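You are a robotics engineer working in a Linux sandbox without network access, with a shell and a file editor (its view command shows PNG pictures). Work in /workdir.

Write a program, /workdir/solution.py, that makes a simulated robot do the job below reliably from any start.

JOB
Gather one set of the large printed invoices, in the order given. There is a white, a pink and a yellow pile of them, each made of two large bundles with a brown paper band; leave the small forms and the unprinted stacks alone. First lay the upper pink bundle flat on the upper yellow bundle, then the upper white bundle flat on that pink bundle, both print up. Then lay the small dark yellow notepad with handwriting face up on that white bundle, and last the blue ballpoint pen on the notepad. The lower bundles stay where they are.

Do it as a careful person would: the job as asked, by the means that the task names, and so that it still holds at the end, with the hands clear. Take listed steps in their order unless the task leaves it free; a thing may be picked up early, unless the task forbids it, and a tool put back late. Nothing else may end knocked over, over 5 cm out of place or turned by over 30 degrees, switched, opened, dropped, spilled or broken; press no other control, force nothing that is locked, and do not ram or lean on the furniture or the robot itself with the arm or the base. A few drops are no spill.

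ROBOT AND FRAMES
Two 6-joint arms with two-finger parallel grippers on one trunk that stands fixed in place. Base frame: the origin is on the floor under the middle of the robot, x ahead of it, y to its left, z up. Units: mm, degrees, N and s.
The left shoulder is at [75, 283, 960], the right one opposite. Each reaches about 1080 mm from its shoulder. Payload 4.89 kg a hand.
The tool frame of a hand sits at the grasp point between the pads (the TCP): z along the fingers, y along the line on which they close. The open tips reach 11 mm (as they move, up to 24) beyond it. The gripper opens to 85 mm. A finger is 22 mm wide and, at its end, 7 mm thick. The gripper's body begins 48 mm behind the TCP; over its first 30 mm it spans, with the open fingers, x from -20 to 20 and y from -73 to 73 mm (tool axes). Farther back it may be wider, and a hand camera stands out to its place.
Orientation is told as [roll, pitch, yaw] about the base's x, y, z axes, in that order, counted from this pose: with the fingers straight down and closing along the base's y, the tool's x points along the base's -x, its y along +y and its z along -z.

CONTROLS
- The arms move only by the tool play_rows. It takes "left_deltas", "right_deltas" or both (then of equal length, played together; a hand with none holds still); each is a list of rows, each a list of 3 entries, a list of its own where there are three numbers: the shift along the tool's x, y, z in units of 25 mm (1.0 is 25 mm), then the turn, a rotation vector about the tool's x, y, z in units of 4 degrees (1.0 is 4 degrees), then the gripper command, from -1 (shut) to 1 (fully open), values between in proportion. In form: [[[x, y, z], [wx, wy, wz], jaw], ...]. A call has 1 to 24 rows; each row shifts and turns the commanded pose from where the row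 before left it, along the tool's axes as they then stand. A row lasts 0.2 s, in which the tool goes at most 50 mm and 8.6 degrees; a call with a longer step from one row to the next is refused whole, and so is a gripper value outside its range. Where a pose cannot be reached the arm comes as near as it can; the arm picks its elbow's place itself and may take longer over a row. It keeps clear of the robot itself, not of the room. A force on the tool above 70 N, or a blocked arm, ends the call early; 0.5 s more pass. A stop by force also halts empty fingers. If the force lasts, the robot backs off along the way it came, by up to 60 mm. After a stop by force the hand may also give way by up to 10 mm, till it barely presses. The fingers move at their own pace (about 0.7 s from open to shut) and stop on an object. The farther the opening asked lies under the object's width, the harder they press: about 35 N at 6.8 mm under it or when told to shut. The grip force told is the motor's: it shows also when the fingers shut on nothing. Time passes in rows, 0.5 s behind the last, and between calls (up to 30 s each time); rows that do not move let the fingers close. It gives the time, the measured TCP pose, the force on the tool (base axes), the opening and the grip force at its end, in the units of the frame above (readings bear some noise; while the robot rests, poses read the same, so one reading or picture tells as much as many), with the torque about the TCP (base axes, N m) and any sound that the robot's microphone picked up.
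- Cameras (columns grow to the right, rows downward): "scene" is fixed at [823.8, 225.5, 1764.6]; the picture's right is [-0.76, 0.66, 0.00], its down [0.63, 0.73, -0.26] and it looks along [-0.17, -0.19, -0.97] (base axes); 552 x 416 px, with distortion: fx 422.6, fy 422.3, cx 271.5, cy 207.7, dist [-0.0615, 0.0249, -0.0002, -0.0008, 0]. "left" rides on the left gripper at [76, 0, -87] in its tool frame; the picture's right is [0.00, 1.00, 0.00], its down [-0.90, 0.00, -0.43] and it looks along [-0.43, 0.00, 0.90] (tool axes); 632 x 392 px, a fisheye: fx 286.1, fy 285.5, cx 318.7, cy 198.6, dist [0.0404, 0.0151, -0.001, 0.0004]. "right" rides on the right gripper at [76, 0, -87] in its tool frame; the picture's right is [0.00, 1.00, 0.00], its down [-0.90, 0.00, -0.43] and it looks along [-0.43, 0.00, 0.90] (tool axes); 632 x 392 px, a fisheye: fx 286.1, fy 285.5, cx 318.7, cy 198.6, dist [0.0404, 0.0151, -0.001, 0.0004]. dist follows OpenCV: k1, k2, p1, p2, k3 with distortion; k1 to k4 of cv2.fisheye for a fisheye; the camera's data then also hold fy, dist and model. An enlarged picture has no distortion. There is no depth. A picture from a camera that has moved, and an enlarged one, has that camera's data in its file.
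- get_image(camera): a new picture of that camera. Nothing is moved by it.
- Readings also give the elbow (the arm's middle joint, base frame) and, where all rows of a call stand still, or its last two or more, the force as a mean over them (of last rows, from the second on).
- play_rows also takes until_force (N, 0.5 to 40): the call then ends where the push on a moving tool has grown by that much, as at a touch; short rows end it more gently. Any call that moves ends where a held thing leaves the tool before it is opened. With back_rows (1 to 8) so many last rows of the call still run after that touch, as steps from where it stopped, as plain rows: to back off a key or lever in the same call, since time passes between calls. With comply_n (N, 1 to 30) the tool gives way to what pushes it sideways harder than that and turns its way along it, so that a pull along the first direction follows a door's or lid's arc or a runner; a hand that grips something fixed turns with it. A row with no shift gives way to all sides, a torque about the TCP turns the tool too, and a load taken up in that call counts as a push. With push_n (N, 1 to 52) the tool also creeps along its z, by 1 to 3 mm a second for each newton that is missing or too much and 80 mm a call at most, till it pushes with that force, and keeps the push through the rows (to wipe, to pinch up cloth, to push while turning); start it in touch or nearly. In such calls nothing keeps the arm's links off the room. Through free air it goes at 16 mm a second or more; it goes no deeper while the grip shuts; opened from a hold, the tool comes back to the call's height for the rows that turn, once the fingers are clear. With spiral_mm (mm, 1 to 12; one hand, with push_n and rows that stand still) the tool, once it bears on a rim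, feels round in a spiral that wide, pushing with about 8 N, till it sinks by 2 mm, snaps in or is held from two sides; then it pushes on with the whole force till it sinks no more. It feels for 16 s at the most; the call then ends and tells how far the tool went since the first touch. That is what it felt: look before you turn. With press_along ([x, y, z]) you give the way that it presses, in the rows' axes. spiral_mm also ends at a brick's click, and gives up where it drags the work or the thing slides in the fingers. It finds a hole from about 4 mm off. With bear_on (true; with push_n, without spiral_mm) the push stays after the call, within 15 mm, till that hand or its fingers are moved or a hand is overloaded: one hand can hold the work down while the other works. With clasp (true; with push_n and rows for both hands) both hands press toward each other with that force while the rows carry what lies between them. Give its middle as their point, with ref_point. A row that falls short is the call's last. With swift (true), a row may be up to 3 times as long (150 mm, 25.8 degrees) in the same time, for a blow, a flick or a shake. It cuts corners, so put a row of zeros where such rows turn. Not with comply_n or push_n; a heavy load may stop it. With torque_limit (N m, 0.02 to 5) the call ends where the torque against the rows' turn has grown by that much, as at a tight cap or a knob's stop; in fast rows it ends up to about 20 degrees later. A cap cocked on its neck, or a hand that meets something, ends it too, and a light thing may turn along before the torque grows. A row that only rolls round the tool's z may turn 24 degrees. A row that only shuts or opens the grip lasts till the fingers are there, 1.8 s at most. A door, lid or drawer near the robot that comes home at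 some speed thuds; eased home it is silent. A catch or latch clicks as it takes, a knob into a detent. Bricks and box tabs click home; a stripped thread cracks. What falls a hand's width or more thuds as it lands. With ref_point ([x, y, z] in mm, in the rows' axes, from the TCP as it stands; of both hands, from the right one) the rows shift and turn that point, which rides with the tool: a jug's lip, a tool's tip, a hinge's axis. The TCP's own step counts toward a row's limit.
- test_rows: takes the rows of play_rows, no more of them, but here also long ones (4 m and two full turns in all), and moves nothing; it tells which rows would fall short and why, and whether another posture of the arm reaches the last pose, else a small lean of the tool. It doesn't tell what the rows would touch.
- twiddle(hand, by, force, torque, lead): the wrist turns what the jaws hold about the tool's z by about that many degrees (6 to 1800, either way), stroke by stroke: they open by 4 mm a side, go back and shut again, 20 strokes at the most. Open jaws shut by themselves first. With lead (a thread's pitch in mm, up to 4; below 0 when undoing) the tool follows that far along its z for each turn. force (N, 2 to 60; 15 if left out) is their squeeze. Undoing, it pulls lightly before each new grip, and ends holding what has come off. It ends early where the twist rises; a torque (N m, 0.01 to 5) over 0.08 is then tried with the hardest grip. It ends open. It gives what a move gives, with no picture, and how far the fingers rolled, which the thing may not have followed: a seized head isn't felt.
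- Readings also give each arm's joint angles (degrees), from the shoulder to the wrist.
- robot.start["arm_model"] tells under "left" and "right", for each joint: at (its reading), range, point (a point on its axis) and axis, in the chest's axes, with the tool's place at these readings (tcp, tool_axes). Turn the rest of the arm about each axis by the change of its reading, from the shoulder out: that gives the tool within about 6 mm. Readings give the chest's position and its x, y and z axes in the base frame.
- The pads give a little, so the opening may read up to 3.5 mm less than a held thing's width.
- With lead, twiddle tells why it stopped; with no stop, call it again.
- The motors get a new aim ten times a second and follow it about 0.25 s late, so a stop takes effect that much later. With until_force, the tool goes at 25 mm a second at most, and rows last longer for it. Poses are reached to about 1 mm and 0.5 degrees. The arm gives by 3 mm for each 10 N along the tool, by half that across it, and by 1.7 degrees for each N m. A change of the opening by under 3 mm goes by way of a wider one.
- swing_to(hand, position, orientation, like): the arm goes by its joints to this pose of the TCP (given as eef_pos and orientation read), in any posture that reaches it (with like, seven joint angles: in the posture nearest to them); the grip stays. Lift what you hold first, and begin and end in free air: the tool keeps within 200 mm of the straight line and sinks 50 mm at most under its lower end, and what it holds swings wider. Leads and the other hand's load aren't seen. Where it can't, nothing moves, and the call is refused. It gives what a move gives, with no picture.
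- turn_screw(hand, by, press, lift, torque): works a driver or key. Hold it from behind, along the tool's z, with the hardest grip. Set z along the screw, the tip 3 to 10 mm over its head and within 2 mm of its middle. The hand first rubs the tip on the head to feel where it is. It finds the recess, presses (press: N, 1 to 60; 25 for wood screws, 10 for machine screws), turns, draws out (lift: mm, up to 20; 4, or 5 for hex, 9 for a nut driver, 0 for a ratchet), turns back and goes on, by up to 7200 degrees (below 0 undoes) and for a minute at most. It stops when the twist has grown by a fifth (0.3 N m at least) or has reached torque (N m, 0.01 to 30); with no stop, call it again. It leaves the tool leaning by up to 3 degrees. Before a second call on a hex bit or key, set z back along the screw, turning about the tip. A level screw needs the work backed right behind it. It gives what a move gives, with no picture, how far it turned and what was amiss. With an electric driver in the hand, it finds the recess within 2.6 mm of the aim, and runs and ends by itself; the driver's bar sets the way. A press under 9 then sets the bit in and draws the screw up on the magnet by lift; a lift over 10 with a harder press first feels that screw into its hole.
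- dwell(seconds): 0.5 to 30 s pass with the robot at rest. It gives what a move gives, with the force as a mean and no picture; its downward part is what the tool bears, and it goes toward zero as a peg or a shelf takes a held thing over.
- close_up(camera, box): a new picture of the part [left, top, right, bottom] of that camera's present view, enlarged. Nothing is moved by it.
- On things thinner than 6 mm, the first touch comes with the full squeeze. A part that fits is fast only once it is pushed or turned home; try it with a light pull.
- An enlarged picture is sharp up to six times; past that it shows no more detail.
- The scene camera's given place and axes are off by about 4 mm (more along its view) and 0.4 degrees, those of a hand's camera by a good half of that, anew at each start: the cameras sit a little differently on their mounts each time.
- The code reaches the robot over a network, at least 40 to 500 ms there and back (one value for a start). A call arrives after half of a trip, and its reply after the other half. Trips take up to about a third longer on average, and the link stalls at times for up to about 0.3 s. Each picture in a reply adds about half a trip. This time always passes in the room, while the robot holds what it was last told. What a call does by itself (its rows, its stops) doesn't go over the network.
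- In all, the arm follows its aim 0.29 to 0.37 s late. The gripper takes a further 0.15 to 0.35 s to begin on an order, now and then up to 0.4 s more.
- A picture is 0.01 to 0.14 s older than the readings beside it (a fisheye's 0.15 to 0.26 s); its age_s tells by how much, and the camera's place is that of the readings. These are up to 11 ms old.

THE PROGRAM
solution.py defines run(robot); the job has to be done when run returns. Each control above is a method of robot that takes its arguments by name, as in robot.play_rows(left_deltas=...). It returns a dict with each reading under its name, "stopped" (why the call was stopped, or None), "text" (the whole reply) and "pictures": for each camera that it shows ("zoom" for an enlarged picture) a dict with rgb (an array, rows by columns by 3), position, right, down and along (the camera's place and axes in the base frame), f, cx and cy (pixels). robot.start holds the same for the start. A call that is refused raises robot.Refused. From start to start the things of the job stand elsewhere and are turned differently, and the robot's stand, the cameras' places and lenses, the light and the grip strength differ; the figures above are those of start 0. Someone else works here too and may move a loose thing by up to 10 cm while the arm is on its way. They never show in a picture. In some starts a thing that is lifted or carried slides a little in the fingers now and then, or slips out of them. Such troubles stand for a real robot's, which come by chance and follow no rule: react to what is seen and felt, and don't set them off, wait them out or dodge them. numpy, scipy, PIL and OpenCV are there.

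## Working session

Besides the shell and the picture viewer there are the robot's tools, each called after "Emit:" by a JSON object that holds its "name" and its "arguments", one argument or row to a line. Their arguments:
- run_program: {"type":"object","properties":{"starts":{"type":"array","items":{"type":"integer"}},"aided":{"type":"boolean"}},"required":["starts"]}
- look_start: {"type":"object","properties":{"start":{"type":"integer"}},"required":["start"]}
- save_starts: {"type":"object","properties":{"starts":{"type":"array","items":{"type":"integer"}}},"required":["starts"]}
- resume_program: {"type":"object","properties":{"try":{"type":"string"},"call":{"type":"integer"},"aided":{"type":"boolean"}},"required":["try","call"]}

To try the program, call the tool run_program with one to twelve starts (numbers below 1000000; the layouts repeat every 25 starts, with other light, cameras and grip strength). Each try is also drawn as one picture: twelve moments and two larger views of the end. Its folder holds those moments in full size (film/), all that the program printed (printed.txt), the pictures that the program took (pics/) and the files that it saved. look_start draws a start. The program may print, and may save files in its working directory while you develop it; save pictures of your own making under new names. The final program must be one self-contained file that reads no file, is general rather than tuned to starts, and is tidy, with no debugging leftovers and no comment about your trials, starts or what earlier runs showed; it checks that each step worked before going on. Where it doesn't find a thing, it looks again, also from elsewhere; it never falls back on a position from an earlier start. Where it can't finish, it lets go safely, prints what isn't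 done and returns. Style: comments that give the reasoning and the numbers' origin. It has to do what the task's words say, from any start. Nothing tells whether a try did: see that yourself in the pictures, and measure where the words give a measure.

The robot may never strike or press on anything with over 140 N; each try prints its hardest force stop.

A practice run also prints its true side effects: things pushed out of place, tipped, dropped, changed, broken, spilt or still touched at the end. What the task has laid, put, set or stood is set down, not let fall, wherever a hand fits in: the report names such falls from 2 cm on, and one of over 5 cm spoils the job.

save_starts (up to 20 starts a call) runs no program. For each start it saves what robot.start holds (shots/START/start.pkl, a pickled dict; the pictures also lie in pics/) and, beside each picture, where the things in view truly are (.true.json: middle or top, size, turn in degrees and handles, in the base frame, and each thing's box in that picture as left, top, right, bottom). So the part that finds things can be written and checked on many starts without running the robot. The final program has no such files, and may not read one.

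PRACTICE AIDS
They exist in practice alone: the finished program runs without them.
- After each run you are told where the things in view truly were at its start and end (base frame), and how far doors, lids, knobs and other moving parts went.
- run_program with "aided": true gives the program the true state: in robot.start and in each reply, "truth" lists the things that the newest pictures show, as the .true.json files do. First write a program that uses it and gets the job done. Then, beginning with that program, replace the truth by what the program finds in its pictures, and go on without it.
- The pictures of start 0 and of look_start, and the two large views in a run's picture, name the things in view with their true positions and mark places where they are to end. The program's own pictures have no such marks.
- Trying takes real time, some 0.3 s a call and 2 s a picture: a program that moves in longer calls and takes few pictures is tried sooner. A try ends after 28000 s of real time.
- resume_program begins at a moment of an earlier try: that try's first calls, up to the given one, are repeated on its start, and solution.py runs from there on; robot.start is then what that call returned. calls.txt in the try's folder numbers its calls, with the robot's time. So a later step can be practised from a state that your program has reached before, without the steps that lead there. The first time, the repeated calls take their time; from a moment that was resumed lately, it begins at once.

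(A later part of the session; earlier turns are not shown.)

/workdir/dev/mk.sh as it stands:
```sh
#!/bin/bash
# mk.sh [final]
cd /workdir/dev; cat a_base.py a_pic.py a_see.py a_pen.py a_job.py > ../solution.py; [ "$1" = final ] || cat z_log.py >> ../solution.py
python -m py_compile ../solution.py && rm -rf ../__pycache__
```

```bash
cd /workdir && cat dev/a_see.py dev/a_pen.py
```

```text
# ---------------------------------------------------------------- finding flat things

@dataclass(frozen=True)
class Kind:
    """What a flat thing is like. The tint is (red, least blue, most blue), as tints() gives them."""
    name: str
    tint: tuple
    depth: float
    width: float
    thickness: float = 0.0
    banded: bool = False
    least_edge: float = 0.35    # edge strength (see fit_edges) under which a fit is some other thing


# Letter-size paper is 216 x 279; band and ragged edges make a bundle 3 mm wider. The band is
# 30 mm wide and its middle lies 19 mm off the bundle's. Glare pales the glossy notepad a lot.
PINK = Kind("pink bundle", (0.21, 0.03, 0.14), 279, 219, 11.5, True)
WHITE = Kind("white bundle", (-0.01, -0.03, 0.08), 279, 219, 11.5, True)
YELLOW = Kind("yellow bundle", (0.01, -0.55, -0.33), 279, 219, 11.5, True)
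NOTEPAD = Kind("notepad", (0.03, -0.75, -0.25), 108, 190, 6.0, least_edge=0.45)
BLANK_STACK = Kind("blank stack", (0.0, -0.45, -0.22), 216, 279, least_edge=0.3)
BAND_TINT, BAND_WIDTH, BAND_OFFSET = (0.15, -0.42, -0.28), 30.0, 19.0


def likeness(colours, tint):
    """1 for bright paper of that tint, falling to 0 well before the next kind of paper."""
    red, blue, light = colours
    miss = ((red - tint[0]) / 0.08) ** 4 + ((blue - np.clip(blue, tint[1], tint[2])) / 0.12) ** 2
    return np.exp(-np.minimum(miss, 20)) * np.clip(3 * light + 3.0, 0, 1)


def box_mean(image, step, depth, width, along=0.0, across=0.0):
    """At each grid point, the mean over a box whose middle lies that far off it."""
    size = np.maximum(1, np.round([width / step, depth / step])).astype(int)
    shift = -np.array([across, along]) / step - 0.5 * (1 - size % 2)
    mean = cv2.blur(image.astype(np.float32), tuple(size))
    return np.maximum(cv2.warpAffine(mean, np.c_[np.eye(2), shift], image.shape[1::-1]), 0)


def match_bundle(colours, seen, kind, step):
    """How well a brown band with paper of the kind's tint on both sides fits at each point."""
    band, paper = likeness(colours, BAND_TINT) * seen, likeness(colours, kind.tint) * seen
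    parts = [box_mean(band, step, BAND_WIDTH - 10, kind.width / 2, 0, side * kind.width / 4) for side in (-1, 1)]
    parts += [box_mean(paper, step, 70, kind.width / 2, end * 58, side * kind.width / 4)
              for end in (-1, 1) for side in (-1, 1)]
    return np.prod(parts, axis=0) ** (1 / 3)


def match_plain(colours, seen, kind, step):
    """How well a yellow rectangle that is yellower than all round it fits at each point."""
    paper = likeness(colours, kind.tint) * seen
    yellow = paper * np.clip(-colours[1], 0, 0.7)
    parts = []
    for way in (-1, 1):
        ends = [box_mean(yellow, step, 12, kind.width - 24, way * (kind.depth / 2 + off)) for off in (-14, 14)]
        sides = [box_mean(yellow, step, kind.depth - 24, 12, 0, way * (kind.width / 2 + off)) for off in (-14, 14)]
        parts += [np.clip((inner - outer) / 0.2 + 0.2, 0.01, 1) for inner, outer in (ends, sides)]
    return np.prod(parts, axis=0) ** (1 / 3) * box_mean(paper, step, kind.depth, kind.width)


def candidates(picture, kind, centre, radius, step=4.0):
    """Rough poses of things of the kind within the radius of a point at about their height,
    each with how well it matches, the best first. A plain rectangle matches only at its right
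    size, which in a near view depends on its height."""
    found = []
    rises = (0, -35, 35) if picture.on_hand and not kind.banded else (0,)
    for yaw, rise in product(range(-90, 90, 6), rises):
        points = plane(centre + UP * rise, yaw, radius + 160, radius + 160, step)
        rgb, seen = picture.sample(points)
        score = (match_bundle if kind.banded else match_plain)(tints(rgb), seen, kind, step)
        peaks = (score == cv2.dilate(score, np.ones((15, 15)))) & (score > 0.5)
        found += [(value, Slab(point, yaw, kind.depth, kind.width))
                  for value, point in zip(score[peaks], points[peaks]) if norm(point - centre) < radius]
    kept = []
    for value, slab in sorted(found, key=lambda pair: -pair[0]):
        if all(norm(flat(picture.at_height(slab.top, other.top[2]) - other.top)) > 70 for _, other in kept):
            kept.append((value, slab))
    return kept[:4]


def edge_profiles(picture, kind, slab, step):
    """Along the slab's depth and then along its width: how much of an edge runs across it at each
    place, with the thing's own colour behind that edge, and with it before that edge. Each 12 mm
    of edge counts 1 at most, so a faint edge along a whole side outweighs a strong one along a
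    part of it."""
    rgb, seen = picture.sample(plane(slab.top, slab.yaw, slab.depth / 2 + 48, slab.width / 2 + 48, step))
    colours = tints(rgb)
    own = np.maximum(likeness(colours, kind.tint), kind.banded * likeness(colours, BAND_TINT))
    # Print and shade change the brightness only, so it counts less than the tints.
    layers = np.dstack([3 * colours[0], 2 * colours[1], 0.7 * colours[2], (0.25 + 0.75 * own) * seen])
    profiles, inset, trim = [], round(5 / step), round(58 / step)
    for image in (layers, layers.transpose(1, 0, 2)):
        smooth = cv2.blur(np.ascontiguousarray(image[:, trim:-trim], np.float32), (round(12 / step), 1))
        slope = ndimage.gaussian_filter1d(smooth[..., :3], 1.5 / step, axis=0, order=1) / step
        change = np.linalg.norm(slope, axis=-1)
        profiles.append([(change / (change + 0.06) * np.roll(smooth[..., 3], way * inset, axis=0)).mean(axis=1)
                         for way in (-1, 1)])
    return profiles


def fit_edges(picture, kind, guess, height, doubt, step=1.5):
    """Shift, turn and scale the outline onto the picture's edges. The scale gives the height, within
    the doubt of the expected one; to stray by 60 mm costs as much as a weak edge, lest the outline
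    take an edge of what lies under the thing. Returns the edges' mean strength, and the slab."""
    guess = replace(guess, top=picture.at_height(guess.top, height))
    rises = np.arange(-doubt, doubt + 1.0)
    scales = (picture.position[2] - height) / (picture.position[2] - height - rises)
    shifts = np.arange(-36, 36.1, 0.5)

    def pair(profiles, size, middle=0.0):
        """Strength of two edges that far apart, by height and by shift."""
        places = [(shifts + scales[:, None] * (middle + way * size / 2)) / step for way in (-1, 1)]
        grid = np.arange(len(profiles[0])) - (len(profiles[0]) - 1) / 2
        return sum(np.interp(place, grid, profile) for place, profile in zip(places, profiles))

    def fit_at(yaw):
        slab = replace(guess, yaw=yaw)
        ends, sides = edge_profiles(picture, kind, slab, step)
        along, across = pair(ends, kind.depth), pair(sides, kind.width)
        if kind.banded:
            along += np.maximum(pair(ends, BAND_WIDTH, BAND_OFFSET), pair(ends, BAND_WIDTH, -BAND_OFFSET))
        totals = (along.max(axis=1) + across.max(axis=1)) / (6 if kind.banded else 4) - 0.1 * (rises / 60) ** 2
        best = totals.argmax()
        top = slab.top + slab.axis * shifts[along[best].argmax()] + slab.side * shifts[across[best].argmax()]
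        return totals[best], replace(slab, top=picture.at_height(top, height + rises[best]))

    best = (0.0, guess)
    for reach, stride in ((6 if kind.banded else 15, 1.5), (0.9, 0.3)):
        best = max((fit_at(best[1].yaw + off) for off in np.arange(-reach, reach + 0.1, stride)),
                   key=lambda pair: pair[0])
    return best[0], replace(best[1], yaw=wrap(best[1].yaw, 180))


def shows_handwriting(picture, slab):
    """Whether this is dark yellow paper with ink at one end only. The small yellow forms have the
    notepad's size but print all over; the blank stack is paler and brighter. What is not yellowish
    at all, like a pen that lies on it, is left out."""
    rgb, _ = picture.sample(plane(slab.top, slab.yaw, slab.depth / 2 - 8, slab.width / 2 - 8, 1.0))
    _, blue, light = tints(rgb)
    ink = cv2.morphologyEx(ndimage.gaussian_filter(light, 1.2), cv2.MORPH_BLACKHAT, np.ones((13, 13)))
    ink *= ~ndimage.binary_dilation(ndimage.gaussian_filter(blue, 1.2) > -0.1, iterations=8)
    first, middle, last = (third.mean() for third in np.array_split(ink, 3, axis=1))
    is_dark = np.percentile(blue, 25) + np.median(light) < -0.42     # the quartile passes over glare
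    return is_dark and max(first, last) > 2 * max(middle, min(first, last))


def likely_slabs(picture, kind, centre, radius, doubt=60):
    """All that may be of the kind within the radius of a point, the most convincing first, each
    with the strength of its edges."""
    fits = [(match, *fit_edges(picture, kind, rough, centre[2], doubt))
            for match, rough in candidates(picture, kind, centre, radius)]
    return [(strength, slab) for _, strength, slab in sorted(fits, key=lambda fit: -fit[0] * fit[1])]


def find_slabs(picture, kind, centre, radius, doubt=60):
    """Those of them that surely are."""
    return [slab for strength, slab in likely_slabs(picture, kind, centre, radius, doubt)
            if strength > kind.least_edge and (kind is not NOTEPAD or shows_handwriting(picture, slab))]


def has_moved(before, after, slab, step=2.0):
    """Whether the slab's print, band and edges in one picture match a later picture clearly better
    at some shift of up to 110 mm than within the cameras' error of 8 mm."""
    def pattern(picture, margin):
        rgb, seen = picture.sample(plane(slab.top, slab.yaw, slab.depth / 2 + margin, slab.width / 2 + margin, step))
        layers = np.dstack(tints(rgb)) * np.float32([3, 2, 1])
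        detail = cv2.GaussianBlur(layers, (0, 0), 2 / step) - cv2.GaussianBlur(layers, (0, 0), 5 / step)
        valid = np.dstack([ndimage.binary_erosion(seen, iterations=round(10 / step), border_value=1)] * 3)
        return np.tanh(detail / 0.03) * valid, valid.astype(np.float32)

    (old, old_valid), (new, new_valid) = pattern(before, 8), pattern(after, 118)
    products, old_power, new_power = (cv2.matchTemplate(*pair, cv2.TM_CCORR)
                                      for pair in ((new, old), (new_valid, old ** 2), (new ** 2, old_valid)))
    match = products / np.sqrt(np.maximum(old_power * new_power, 0) + 1e4)      # small overlaps count less
    near = np.hypot(*(np.indices(match.shape) - 110 / step)) * step <= 8
    return match[~near].max() > match[near].max() + 0.04


# ---------------------------------------------------------------- the pen and the room round it

PEN = Kind("pen", (), 137, 10, 10)      # its slab is the level plane through its axis
PEN_OPENING = 20.0          # leaves 5 mm a side, twice the hand camera's usual error


def pen_poses(picture, centre, yaws, radius, step):
    """For each yaw the best place for the pen, with how well it matches. From its middle, the
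    pale blue barrel runs from -52 to 19 mm, a yellow ring to 41 and the deep blue end to 68.
    Each blue part must be bluer than the ground on both sides of it."""
    for yaw in yaws:
        points = plane(centre, yaw, radius + 70, radius + 20, step)
        rgb, seen = picture.sample(points)
        red, blue, _ = tints(rgb)
        blueness = np.maximum(blue - red + 0.1, 0) * seen
        score = np.minimum(box_mean(np.maximum(-blue, 0), step, 18, 8, 30) / 0.3, 1) ** 2
        for along, length, contrast in ((-35, 34, 0.3), (0, 34, 0.3), (55, 26, 1.0)):
            strips = [box_mean(blueness, step, length, 8, along, across) for across in (0, -12, 12)]
            score *= np.maximum(strips[0] - np.maximum(strips[1], strips[2]), 0) / contrast
        best = np.unravel_index(score.argmax(), score.shape)
        yield score[best] ** (1 / 3), Slab(points[best], yaw, PEN.depth, PEN.width)


def find_pen(picture, centre, radius):
    """The pen within about the radius of a point at the height of its axis, or None."""
    _, pen = max(pen_poses(picture, centre, range(-180, 180, 5), radius, 2.5), key=lambda pair: pair[0])
    score, pen = max(pen_poses(picture, pen.top, pen.yaw + np.arange(-6, 6.1), 8, 0.7), key=lambda pair: pair[0])
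    return pen if score > 0.3 else None


def bare_ground(picture, pen, points, step):
    """Which grid points show the pen or the smooth ground that is all of a piece with that round it."""
    rgb, seen = picture.sample(points)
    colours = ndimage.gaussian_filter(np.dstack(tints(rgb)), (1.2 / step, 1.2 / step, 0))
    on_pen = pen.covers(points, 6)
    beside = pen.covers(points, 16) & ~on_pen
    usual = np.median(colours[beside], axis=0)
    slope = np.linalg.norm(np.gradient(colours * [3, 3, 1], step, axis=(0, 1)), axis=(0, -1))
    alike = seen & (np.abs(colours - usual) < [0.08, 0.12, 0.9]).all(axis=-1) & (slope < 0.035)
    labels, _ = ndimage.label(ndimage.binary_opening(alike, iterations=2))
    ground = np.isin(labels, labels[beside]) & (labels > 0)
    # The slope test eats some 2 mm off the ground along each edge; give that back.
    return ndimage.binary_dilation(ground, iterations=round(2 / step)) | on_pen


# The nearly shut hand in tool axes, from the middle of its fingertips, as level sections of 7 x 7
# points: (x of the middle, distance back, half size along x and y). The last is the camera.
HAND = np.array([[(middle + x * half_x, y * half_y, -back) for x in np.linspace(-1, 1, 7) for y in np.linspace(-1, 1, 7)]
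                 for middle, back, half_x, half_y in
                 [(0, 0, 11, 17), (0, 19, 14, 22), (0, 37, 16, 22), (0, 50, 20, 41), (0, 62, 20, 49),
                  (0, 74, 20, 57), (0, 87, 20, 65), (0, 102, 38, 65), (76, 95, 25, 25)]])


class Room:
    """The free space round the pen. A point is free if some camera saw bare ground through it;
    all else counts as solid, up to the height of the tallest thing known."""
    STEP, HALF = 3.0, 180.0

    def __init__(self, pictures, pen, known):
        floor = pen.top[2] - PEN.thickness / 2
        centre = flat(pen.top) + UP * floor
        columns = plane(centre, 0, self.HALF, self.HALF, self.STEP)
        levels = np.arange(0, 150, self.STEP)
        voxels = columns[:, :, None] + levels[:, None] * UP
        free = np.zeros(voxels.shape[:3], bool)
        fine, wide = 1.0, 300.0
        for picture in pictures:
            ground = bare_ground(picture, pen, plane(centre, 0, wide, wide, fine), fine)
            cells = (picture.at_height(voxels, floor) - centre + wide) / fine
            free |= ndimage.map_coordinates(ground, [cells[..., 0], cells[..., 1]], order=0)
        tallest = max(slab.top[2] for slab in known) - floor + 5
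        heights = np.minimum(np.cumprod(~free, axis=2).sum(axis=2) * self.STEP, tallest)
        for slab in sorted(known, key=lambda slab: slab.top[2]):
            heights[slab.covers(columns, 4)] = slab.top[2] - floor
        solid = levels + self.STEP / 2 < heights[..., None]
        self.origin = voxels[0, 0, 0]
        self.distance = (ndimage.distance_transform_edt(~solid, self.STEP)
                         - ndimage.distance_transform_edt(solid, self.STEP))

    def crowding(self, position, axes):
        """How tight the room is for the hand: each of its sections adds 1 where it touches
        something, a tenth at 12 mm from it, and steeply more where it reaches into it."""
        points = position + axes[:, 2] * tip_reach(PEN.width) + HAND @ axes.T
        cells = np.moveaxis(points - self.origin, -1, 0) / self.STEP
        gaps = ndimage.map_coordinates(self.distance, cells, order=1, mode="nearest").min(axis=1)
        return float(np.exp(-gaps / 5).sum())


def pen_grip(pen, along, tilt, lean):
    """TCP pose that pinches the pen that far from its middle, tilted along the pen and leaning
    round it, with the lowest corner of the fingertips (22 mm wide, 24 across both) on the ground."""
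    rolled = Rotation.from_rotvec(pen.axis * lean, degrees=True).as_matrix()
    axes = rolled @ pointing_down(pen.yaw, tilt)
    rise = 11 * abs(axes[2, 0]) + 12 * abs(axes[2, 1]) - PEN.thickness / 2
    tips = pen.top + pen.axis * along + rolled[:, 2] * rise / rolled[2, 2]
    return tips - axes[:, 2] * tip_reach(PEN.width), axes
```

```bash
cd /workdir && cat dev/a_job.py
```

```text
# ---------------------------------------------------------------- the job

ATTEMPTS = 5
# Joint angles from the second on. For a level hand the wrist is flipped, to stay above the table.
LEVEL_POSTURE = [10, 0, 110, 90, -90, -90]
DOWN_POSTURE = [10, 0, 90, 100, 90, 0]
SET_STAND_OFF = 34.0        # TCP before a pile's edge at setting down: 24 mm of finger and 10 to spare


@dataclass(frozen=True)
class Handling:
    """How a flat thing is looked at and slid."""
    view: float         # camera distance at which it fills the part of the picture above the fingers
    push: float         # fingertip push that drags it but not what lies under it
    spread: float       # opening for sliding: wide enough to steer it, narrow enough to stay on it
    press_at: float     # how far behind its middle to press, so that it cannot tip over the edge
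    jut: float          # how far it is slid out; its middle stays well behind the edge


def handling(kind):
    if kind.banded:
        return Handling(view=450, push=12, spread=85, press_at=0, jut=78)
    return Handling(view=330, push=6, spread=50, press_at=15, jut=40)


@dataclass(frozen=True)
class Approach:
    """How the level hand comes up to the edge over which a thing juts out."""
    stand_off: float    # TCP before that edge at the pinch, to keep the lower finger off what is below
    opening: float      # opening on the way in
    dips: tuple         # nose-down angles on the way in; they keep the wrist off the robot's stand
    lift: float         # how far the thing is lifted at least
    headroom: float     # carrying height over the place where it goes


# The piles lie at the table's edge, so the hand stays in front of them and can carry low.
AT_A_PILE = Approach(stand_off=44, opening=50, dips=(28, 20), lift=14, headroom=14)
# Farther back the whole hand, some 50 mm in radius, must pass over them.
BEHIND_THE_PILES = Approach(stand_off=37, opening=24, dips=(0, 0), lift=25, headroom=65)


class Job:
    def __init__(self, robot):
        self.robot = robot
        readings = dict(robot.start)
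        self.arms = [Arm(robot, readings, hand) for hand in ("left", "right")]
        self.guide, self.carrier = self.arms
        self.picture = None     # the newest picture from a hand
        self.places = {}        # where each thing was last seen, felt or put
        self.piles = {}         # each pile as it stood at first
        self.left_behind = []   # lower bundles that have come to light; they look like the upper ones
        self.supports = []      # the flat things that others can lie on, with their heights
        self.tried_grips = []   # where the pen has been gripped so far

    # ------------------------------------------------------------ moving about

    def parking_pose(self, arm, level):
        """The guide waits straight ahead of its shoulder, whose housing is then least in the way of
        a level hand. The other arm waits turned outward, clear of all the guide's views."""
        azimuth = 0.0 if arm is self.guide else 40.0 * arm.sign
        position = arm.base + turn("z", azimuth) @ np.array([500.0, -60.0 * arm.sign, 150.0])
        return position, arm.lying_level(azimuth, 45) if level else pointing_down(azimuth)

    def park(self, arm):
        arm.travel(*self.parking_pose(arm, arm.is_level))

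    def set_posture(self, arm, level):
        self.park(arm)
        if arm.is_level != level:
            like = [arm.read("joint angles")[0]] + (LEVEL_POSTURE if level else DOWN_POSTURE)
            arm.swing(*self.parking_pose(arm, level), like)
            arm.is_level = level

    def make_guide(self, arm):
        if arm is not self.guide:
            self.set_posture(arm, level=False)
            self.guide, self.carrier = self.carrier, self.guide
            self.park(self.carrier)

    def withdraw(self):
        """After a mishap: set down what a hand still holds, let go and get clear."""
        for arm in self.arms:
            try:
                if arm.opening == 0:
                    if arm.read("grip_width") > 2:
                        arm.feel(arm.aim - UP * 130, 5.0)
                    arm.set_jaws(30.0)
                if arm.is_level and arm.aim[2] < TRAVEL_HEIGHT - 20:
                    azimuth = bearing(arm.aim_axes[:, 2])
                    arm.move(arm.aim - heading(azimuth) * 50, arm.lying_level(azimuth, 28), speed=60)
            except Trouble as trouble:
                print(trouble)
            try:
                arm.move(flat(arm.aim) + UP * max(arm.aim[2], TRAVEL_HEIGHT), speed=100)
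                self.park(arm)
            except Trouble as trouble:
                print(trouble)

    # ------------------------------------------------------------ looking

    def snap(self, camera):
        return Picture(self.robot.get_image(camera=camera)["pictures"][camera], camera != "scene")

    def look(self, point, distance, roll=0.0):
        """Picture a point with the guide's camera, from as nearly above as the arm's reach allows.
        The point is put 10 degrees off the tool's axis, midway between the fingers and the
        picture's upper edge."""
        arm = self.guide
        for tilt in range(0, 60, 5):
            axes = pointing_down(arm.toward(point), tilt) @ turn("z", roll)
            position = point - axes @ (turn("y", -10) @ UP * distance + CAMERA_ON_HAND)
            if arm.reaches(position, axes):
                break
        arm.travel(position, axes, min(TRAVEL_HEIGHT, position[2]), opening=85.0)
        self.picture = self.snap(arm.hand)
        return self.picture

    def spot(self, picture, kind, centre, radius):
        """The thing near a point in one picture, or None."""
        if kind is PEN:
            pen = find_pen(picture, flat(centre) + UP * self.pen_height(centre), radius)
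            return pen and replace(pen, top=picture.at_height(pen.top, self.pen_height(pen.top)))
        for slab in find_slabs(picture, kind, centre, radius):
            if not any(norm(flat(slab.top - lower.top)) < 20 and slab.top[2] < lower.top[2] + 7
                       for lower in self.left_behind):
                return slab
        return None

    def places_to_look(self, kind):
        """Points to look at, each with a roll of the hand: where the thing was last, also from two
        other sides (glare and what hides it change), where the scene camera sees it, then all
        over the desk."""
        last = self.places.get(kind)
        if last:
            yield from ((last.top, roll) for roll in (0, 60, -60))
        self.park(self.guide)
        scene = self.snap("scene")
        sure = self.spot(scene, kind, WORK_MIDDLE, 600)
        if sure:
            yield from ((sure.top, roll) for roll in (0, 60))
        elif kind is not PEN:
            yield from ((slab.top, 0) for _, slab in likely_slabs(scene, kind, WORK_MIDDLE, 600)[:2])
        for roll in (0, 70):
            for y in (130, -130, 390, -390):
                for x in (130, -100):
                    yield WORK_MIDDLE + np.array([x, y, 0]), roll

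    def locate(self, kind):
        """Find the thing with the guide's camera, and look again until it is where the look was aimed."""
        distance = handling(kind).view
        for point, roll in self.places_to_look(kind):
            try:
                found = self.spot(self.look(point, distance, roll), kind, point, 190)
                for _ in range(3):
                    if found and norm(found.top - point) > 20:
                        point = found.top
                        found = self.spot(self.look(point, distance, roll), kind, point, 130)
            except Trouble as trouble:
                print(trouble)
                continue
            if found:
                self.places[kind] = found
                return found
        raise Trouble(f"the {kind.name} is nowhere to be seen")

    def survey(self):
        """Find the three piles and share out the work between the arms."""
        first_picture = Picture(self.robot.start["pictures"]["scene"], False)
        for arm in self.arms:
            self.park(arm)
        for kind in (WHITE, YELLOW, PINK):
            self.places[kind] = self.piles[kind] = (self.spot(first_picture, kind, WORK_MIDDLE, 600)
                                                    or self.locate(kind))
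        # A level hand cannot work close to its own shoulder, so the farther arm carries.
        self.make_guide(self.arms[int(self.piles[WHITE].top[1] + self.piles[YELLOW].top[1] < 0)])
        self.set_posture(self.carrier, level=True)
        for kind in (WHITE, PINK, YELLOW):
            # The scene camera is good to 20 mm. Beyond that, the upper bundle has been moved since
            # and no longer tells where its pile is.
            if norm(flat(self.locate(kind).top - self.piles[kind].top)) < 30:
                self.piles[kind] = self.places[kind]
            else:
                self.piles[kind] = self.piles[kind].at_height(self.places[kind].top[2])

    # ------------------------------------------------------------ bundles and notepad

    def slide(self, kind, slab, goal, seen_twice=False):
        """Drag the thing toward the goal with two fingertips. Returns it as it is then seen to lie."""
        arm, way = self.guide, handling(kind)
        start = slab.top + slab.axis * way.press_at
        end = flat(goal.top) + UP * start[2] + goal.axis * way.press_at
        end += (end - start) * 2 / max(norm(end - start), 10)       # the arm's give costs 2 mm
        for tilt in range(0, 50, 5):
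            axes = pointing_down(arm.toward(start), tilt)
            # A tilted finger, 22 mm wide, touches with a corner.
            offset = UP * 11 * np.sin(np.radians(tilt)) - axes[:, 2] * tip_reach(way.spread)
            if all(arm.reaches(point + offset + UP * up, axes) for point in (start, end) for up in (0, 170)):
                break
        arm.travel(start + offset + UP * 32, axes, opening=way.spread, exact=True)
        if not arm.feel(start + offset - UP * 24, 3.0, speed=25):
            raise Trouble(f"the fingers did not meet the {kind.name}")
        height = (arm.position - offset)[2]
        # If it has been moved since the look, the planned stroke might drag it over the edge.
        if not seen_twice and has_moved(self.picture, self.snap(arm.hand), slab.at_height(height)):
            arm.move(arm.aim + UP * 25, speed=100)
            seen = self.locate(kind)
            return self.slide(kind, seen, goal, seen_twice=norm(flat(seen.top - slab.top)) < 10)
        arm.aim = flat(start + offset) + UP * arm.position[2]
        twist = turn("z", wrap(goal.yaw - slab.yaw, 180))
        arm.rub(flat(end + twist @ offset) + UP * arm.aim[2], twist @ axes, way.push)
        self.places[kind] = goal.at_height(height)
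        arm.move(arm.aim + UP * 25, speed=100)
        # The felt height is better than the seen one, and in a slanted view it betters the place too.
        slab = self.locate(kind)
        if abs(slab.top[2] - height) < 12:
            self.places[kind] = replace(slab, top=self.picture.at_height(slab.top, height))
        return self.places[kind]

    def support_of(self, kind, slab):
        """What the thing lies on, over whose front edge it can be made to jut out, and the approach."""
        if kind is NOTEPAD:
            for stack in find_slabs(self.picture, BLANK_STACK, slab.top - UP * kind.thickness, 190, 0):
                if stack.covers(slab.top):
                    return stack, BEHIND_THE_PILES
        pile = min(self.piles.values(), key=lambda pile: norm(flat(pile.top - slab.top)))
        # A thing that has slipped from the hand may lie across the gap between two piles.
        if not replace(pile, width=pile.width + 80).covers(slab.top):
            raise Trouble(f"the {kind.name} lies where no finger can get under it")
        return pile, AT_A_PILE

    def slide_out(self, kind, slab):
        """Make the thing jut out toward the robot. Returns it, how far it juts out, and the approach."""
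        way, (support, _) = handling(kind), self.support_of(kind, slab)
        for _ in range(4):
            # Square to the edge, and within the support's width.
            play = (support.width - kind.width) / 2 + 5
            aside = np.clip((slab.top - support.top) @ support.side, -play, play)
            top = support.front + support.side * aside + support.axis * (kind.depth / 2 - way.jut)
            slab = self.slide(kind, slab, replace(slab, top=top, yaw=support.yaw))
            support, approach = self.support_of(kind, slab)
            jut = (support.front - slab.front) @ support.axis
            if abs(jut - way.jut) < 0.12 * way.jut and abs(wrap(slab.yaw - support.yaw, 180)) < 4:
                lower = support.at_height(slab.top[2] - kind.thickness)
                if not any(other.covers(lower.top) for other in self.supports):
                    self.supports.append(lower)
                    self.left_behind += [lower] * kind.banded
                return slab, jut, approach
        raise Trouble(f"the {kind.name} does not slide out")

    def way_in(self, grip, yaw, slant, depth, dips):
        """Three poses of the level hand, from clear of an edge to a grip that deep behind it."""
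        arm, azimuth = self.carrier, yaw + slant
        back = heading(azimuth) / np.cos(np.radians(slant))
        # The tips reach 24 mm beyond the TCP; a dipped hand draws the upper one back less.
        clear = depth + (24 if dips[0] else 40)
        return [(grip - back * clear, arm.lying_level(azimuth, dips[0])),
                (grip - back * 8, arm.lying_level(azimuth, dips[1])), (grip, arm.lying_level(azimuth))]

    def check_hold(self, arm, kind):
        """The pads give by up to 3.5 mm."""
        if not kind.thickness - 3.5 < arm.read("grip_width") < kind.thickness + 4:
            raise Trouble(f"the {kind.name} is not in the hand")

    def carry(self, kind, slab, jut, way, target):
        """Pinch the part that juts out, and set the thing down on the target, jutting out again."""
        arm = self.carrier
        depth = jut - way.stand_off
        grip = slab.front + slab.axis * depth - UP * kind.thickness / 2
        release = target.front - target.axis * SET_STAND_OFF + UP * kind.thickness / 2
        height = max(grip[2] + way.lift, release[2] + way.headroom)
        self.park(self.guide)
        # Coming in a little from the arm's own side keeps the wrist away from its singular pose.
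        for slant in -arm.sign * np.array([15, 0, 25, -10]):
            inward = self.way_in(grip, slab.yaw, slant, depth, way.dips)
            outward = self.way_in(release, target.yaw, slant, depth, AT_A_PILE.dips)[::-1]
            above = [(flat(position) + UP * z, axes) for (position, axes), z in
                     ((inward[0], TRAVEL_HEIGHT), (inward[2], height), (outward[0], height), (outward[2], TRAVEL_HEIGHT))]
            if arm.can_follow(above[:1] + inward + above[1:3] + outward + above[3:]):
                break
        else:
            raise Trouble(f"the level hand has no way to carry the {kind.name}")

        arm.travel(*inward[0], opening=way.opening, exact=True)
        if arm.feel(inward[1][0], 6.0, inward[1][1], speed=25) or arm.feel(grip, 6.0, inward[2][1], speed=25):
            if norm(arm.position - grip) > 6:
                raise Trouble(f"something is in the way at the {kind.name}")
            arm.move(flat(arm.aim - slab.axis * 2) + UP * grip[2], inward[2][1], speed=25)
        arm.set_jaws(0.0)
        self.check_hold(arm, kind)
        try:
            arm.move(*above[1], speed=40, exact=True)
            arm.move(*above[2], speed=100)
            arm.move(release + UP * 8, speed=40, exact=True)
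            self.check_hold(arm, kind)
            if not arm.feel(release - UP * 14, 5.0, speed=12):
                raise Trouble(f"there is nothing under the {kind.name} to set it on")
        finally:
            yaw = bearing(arm.axes[:, 2]) - slant
            top = arm.position + heading(yaw) * (kind.depth / 2 - depth) + UP * kind.thickness / 2
            self.places[kind] = replace(slab, top=top, yaw=yaw)
        arm.set_jaws(30.0)
        lift = UP * (arm.aim[2] - release[2])
        arm.follow([(position + lift, axes) for position, axes in outward[1:]], opening=50.0, speed=60)
        self.park(arm)

    def slide_home(self, kind, slab, target):
        """Square the thing on the target, and check that it lies directly on it."""
        for _ in range(4):
            if norm(flat(slab.top - target.top)) < 5 and abs(wrap(slab.yaw - target.yaw, 180)) < 2.5:
                break
            slab = self.slide(kind, slab, replace(slab, top=target.top, yaw=target.yaw))
        if norm(flat(slab.top - target.top)) > 15 or abs(slab.top[2] - kind.thickness - target.top[2]) > 8:
            raise Trouble(f"the {kind.name} does not lie flat and square")

    def lay_flat(self, kind, under):
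        target = self.places[under]
        slab = self.locate(kind)
        if not target.covers(slab.top):
            self.carry(kind, *self.slide_out(kind, slab), target)
            slab = self.locate(kind)
        self.slide_home(kind, slab, target)
        self.supports.append(self.places[kind])

    # ------------------------------------------------------------ the pen

    def pen_height(self, point):
        """Height of the axis of a pen that lies at the point."""
        table = np.mean([lower.top[2] for lower in self.left_behind]) - PINK.thickness
        return max([table] + [slab.top[2] for slab in self.supports if slab.covers(point)]) + PEN.thickness / 2

    def inspect_pen(self):
        """Look from three sides. That shows the room round the pen, and the errors of the camera's
        mount, which turn with the hand, largely cancel in the mean."""
        pen = self.locate(PEN)
        pictures, sightings = [self.picture], [pen]
        for roll in (-80, 80):
            pictures.append(self.look(pen.top, 250, roll))
            sightings.append(self.spot(self.picture, PEN, pen.top, 30))
        sightings = [seen for seen in sightings if seen and norm(seen.top - pen.top) < 10]
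        pen = replace(pen, top=np.mean([seen.top for seen in sightings], axis=0),
                      yaw=pen.yaw + np.mean([wrap(seen.yaw - pen.yaw, 180) for seen in sightings]))
        return pen, Room(pictures, pen, self.supports)

    def pen_release(self, along, tilt, notepad, height):
        """The pose that lays a pen so held on the notepad's middle, as nearly lengthwise as the
        arm reaches, or None."""
        for askew, lean, end in product((0, 10, -10, 20, -20, 30, -30, 40, -40), (0, 12, -12), (90, -90)):
            pen = Slab(notepad.top + UP * PEN.thickness / 2, notepad.yaw + end + askew, PEN.depth, PEN.width)
            position, axes = pen_grip(pen, along, tilt, lean)
            if self.guide.reaches(flat(position) + UP * height, axes):
                return position, axes
        return None

    def plan_pen_grip(self, pen, room, notepad, height):
        """The grip with the most room, and its release. Where there is room anyway, an upright grip
        near the middle is preferred. Beyond 40 mm from the middle a pad may pinch the conical tip
        and shoot the pen away; beyond a lean of 12 degrees the upper finger would no longer reach
        below the pen's widest part."""
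        arm, plans = self.guide, []
        for end, along, tilt, lean in product((0, 180), range(-40, 41, 8), range(-40, 41, 5), (0, 6, -6, 12, -12)):
            position, axes = pen_grip(replace(pen, yaw=pen.yaw + end), along, tilt, lean)
            if arm.reaches(flat(position) + UP * height, axes):
                cost = room.crowding(position, axes) + 0.003 * abs(along) + 0.002 * abs(tilt) + 0.002 * lean ** 2
                cost += sum(np.exp(-norm(position - tried) / 12) for tried in self.tried_grips) / 4
                plans.append((cost, (position, axes), along, tilt))
        for _, grip, along, tilt in sorted(plans, key=lambda plan: plan[0])[:200]:
            release = self.pen_release(along, tilt, notepad, height)
            if release and arm.can_follow(arm.route((arm.aim, arm.aim_axes), grip, height)
                                          + arm.route(grip, release, height)):
                return grip, release
        raise Trouble("the hand cannot reach both the pen and the notepad")

    def roll_pen(self, pen, room, height):
        """Roll the pen toward the open under a fingertip. Turned across the pen, the hand is 40 mm
        wide, not 130, so it gets in close beside a wall. The pen rolls half as far as the finger
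        goes, so it is taken 4 mm ahead of the fingertip's middle and stays under it for 20 mm."""
        arm = self.guide
        away = min((pen.side, -pen.side),
                   key=lambda side: room.crowding(*pen_grip(replace(pen, top=pen.top + side * 20), 0, 0, 0)))
        crest = replace(pen, top=pen.top + UP * PEN.thickness - away * 4, yaw=bearing(-away))
        presses = [(room.crowding(*pose) + 0.01 * abs(lean), pose)
                   for end, tilt, lean in product((0, 180), (-10, 0, 10), range(-35, 36, 5))
                   for pose in [pen_grip(replace(crest, yaw=crest.yaw + end), 0, tilt, lean)]
                   if arm.reaches(flat(pose[0]) + UP * height, pose[1])]
        if not presses:
            raise Trouble("the hand cannot reach the pen")
        _, (position, axes) = min(presses, key=lambda press: press[0])
        arm.travel(flat(position) + UP * height, axes, height, opening=4.0, exact=True)
        if arm.feel(position - UP * 6, 2.5, speed=25) and arm.position[2] < position[2] + 5:
            arm.aim = flat(position) + UP * arm.position[2]
            arm.rub(arm.aim + away * 20, axes, 4.0)
        arm.move(flat(arm.aim) + UP * height, speed=60)

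    def pen_is_laid(self, pen, notepad):
        return notepad.covers(pen.top, -25) and notepad.covers([pen.front, 2 * pen.top - pen.front], 12).all()

    def lay_pen(self, _, under):
        notepad = self.places[under]
        # The pen goes in one hand all the way; take the arm whose longer reach is the shorter.
        ends = [notepad.top, self.locate(PEN).top]
        if self.pen_is_laid(self.places[PEN], notepad):
            return
        arm = min(self.arms, key=lambda arm: max(norm(flat(end - arm.base)) for end in ends))
        self.make_guide(arm)
        # 25 mm over the tallest stack for the tips, which reach 24 mm beyond the TCP.
        height = max(slab.top[2] for slab in self.supports) + 49
        for rolls_left in (3, 2, 1, 0):
            pen, room = self.inspect_pen()
            (grip, axes), (release, release_axes) = self.plan_pen_grip(pen, room, notepad, height)
            if room.crowding(grip, axes) < 0.3 or not rolls_left:       # 6 mm of room at the least
                break
            self.roll_pen(pen, room, height)
        self.tried_grips.append(grip)       # should the step be begun again, another grip is tried

        arm.travel(flat(grip) + UP * height, axes, height, opening=PEN_OPENING, exact=True)
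        arm.feel(grip - UP * 5, 3.0, speed=25)
        if arm.position[2] > grip[2] + 5:
            raise Trouble("the fingers do not get down to the pen")
        # The lower finger of a leaning hand rises as it shuts by 5 mm; the hand follows it down.
        arm.aim = flat(grip) + UP * (arm.position[2] - 5 * abs(axes[2, 1]))
        arm.set_jaws(0.0)
        self.check_hold(arm, PEN)
        try:
            arm.move(flat(grip) + UP * height, speed=60)
            arm.travel(release + UP * 10, release_axes, height, speed=130, exact=True)
            self.check_hold(arm, PEN)
            if not arm.feel(release - UP * 8, 2.5, speed=12):
                raise Trouble("there is nothing under the pen to set it on")
        finally:
            middle = arm.position + arm.axes @ axes.T @ (pen.top - grip)
            self.places[PEN] = replace(pen, top=flat(middle) + UP * self.pen_height(middle))
        arm.aim = arm.aim + UP
        arm.set_jaws(30.0)
        arm.move(arm.aim + UP * 60, speed=60)
        if not self.pen_is_laid(self.locate(PEN), self.locate(under)):
            raise Trouble("the pen does not lie on the notepad")

    # ------------------------------------------------------------ all together

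    def persist(self, action, *arguments):
        """Each step begins by looking, so after a mishap it can simply be begun again."""
        for _ in range(ATTEMPTS):
            try:
                return action(*arguments)
            except Trouble as trouble:
                print(trouble)
                self.withdraw()
        raise Trouble(f"no success in {ATTEMPTS} attempts")


def run(robot):
    job = Job(robot)
    steps = [(job.lay_flat, PINK, YELLOW), (job.lay_flat, WHITE, PINK),
             (job.lay_flat, NOTEPAD, WHITE), (job.lay_pen, PEN, NOTEPAD)]
    try:
        job.persist(job.survey)
        while steps:
            job.persist(*steps[0])
            steps.pop(0)
        job.withdraw()
        print("The set is gathered.")
    except Trouble as trouble:
        print(f"Stopped: {trouble}. Not done:",
              "; ".join(f"{kind.name} on {under.name}" for _, kind, under in steps))
```

```bash
cd /workdir && cat dev/z_log.py; dev/mk.sh; echo built; wc -l solution.py
```

```text
# ======== dev logging (not part of the final program)
import builtins, time as _time
np.set_printoptions(precision=1,suppress=True,linewidth=250)
_S={}
def _log(*a):
    with open('log.txt','a') as f: builtins.print('%.0f'%_S['rd']['clock'] if _S else '',*a,file=f)
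def print(*a):
    _log('PRINT',*a); builtins.print(*a)
def _f(v):
    if isinstance(v,Slab): return 'S(%s %.1f)'%(v.top,v.yaw)
    if isinstance(v,Kind): return v.name
    if isinstance(v,Arm): return v.hand
    if isinstance(v,(tuple,list)): return '('+', '.join(_f(x) for x in v)+')'
    if isinstance(v,np.ndarray): return str(v) if v.ndim==1 else 'z%s'%(v[:,2].round(2).tolist())
    if isinstance(v,(float,np.floating)): return '%.1f'%v
    if isinstance(v,(Picture,Room,Approach)): return ''
    return str(v)
def _wrap(cls,name,extra=None):
    fn=getattr(cls,name)
    def w(self,*a,**k):
        try: r=fn(self,*a,**k)
        except Trouble as e: _log(name,_f(a),'!!',e); raise
        _log(name,_f(a),'->',_f(r),extra(self) if extra else ''); return r
    setattr(cls,name,w)
_st=lambda A:'%s p%s F%s M%s w%.1f'%(A.hand,A.position,A.read('force'),A.read('moment').round(2).tolist(),A.read('grip_width'))
for _n in ('spot','slide','support_of','slide_out','carry','slide_home','inspect_pen','plan_pen_grip','roll_pen','withdraw'): _wrap(Job,_n)
_wrap(Job,'check_hold',lambda J:' | '.join(_st(A) for A in J.arms if A.opening==0))
for _n in ('feel','set_jaws','rub'): _wrap(Arm,_n,_st)
_init=Job.__init__
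def _i(self,robot): _init(self,robot); _S['rd']=self.arms[0].readings
Job.__init__=_i
_fe=fit_edges
def fit_edges(*a):
    r=_fe(*a); _log('    fit',a[1].name,'%.2f'%r[0],_f(r[1])); return r
_pl=Arm._play
def _p(self,poses,**o):
    r=_pl(self,poses,**o)
    if r and 'until_force' not in o: _log('STOPPED',r,_st(self),self.readings['text'][:300])
    return r
Arm._play=_p
_pp=Job.plan_pen_grip
def _ppg(self,pen,room,*n):
    r=_pp(self,pen,room,*n); _log('crowding %.2f'%room.crowding(*r[0])); return r
Job.plan_pen_grip=_ppg
_hm=has_moved
def has_moved(*a):
    r=_hm(*a); _log('has_moved',r); return r
built
1123 solution.py
```

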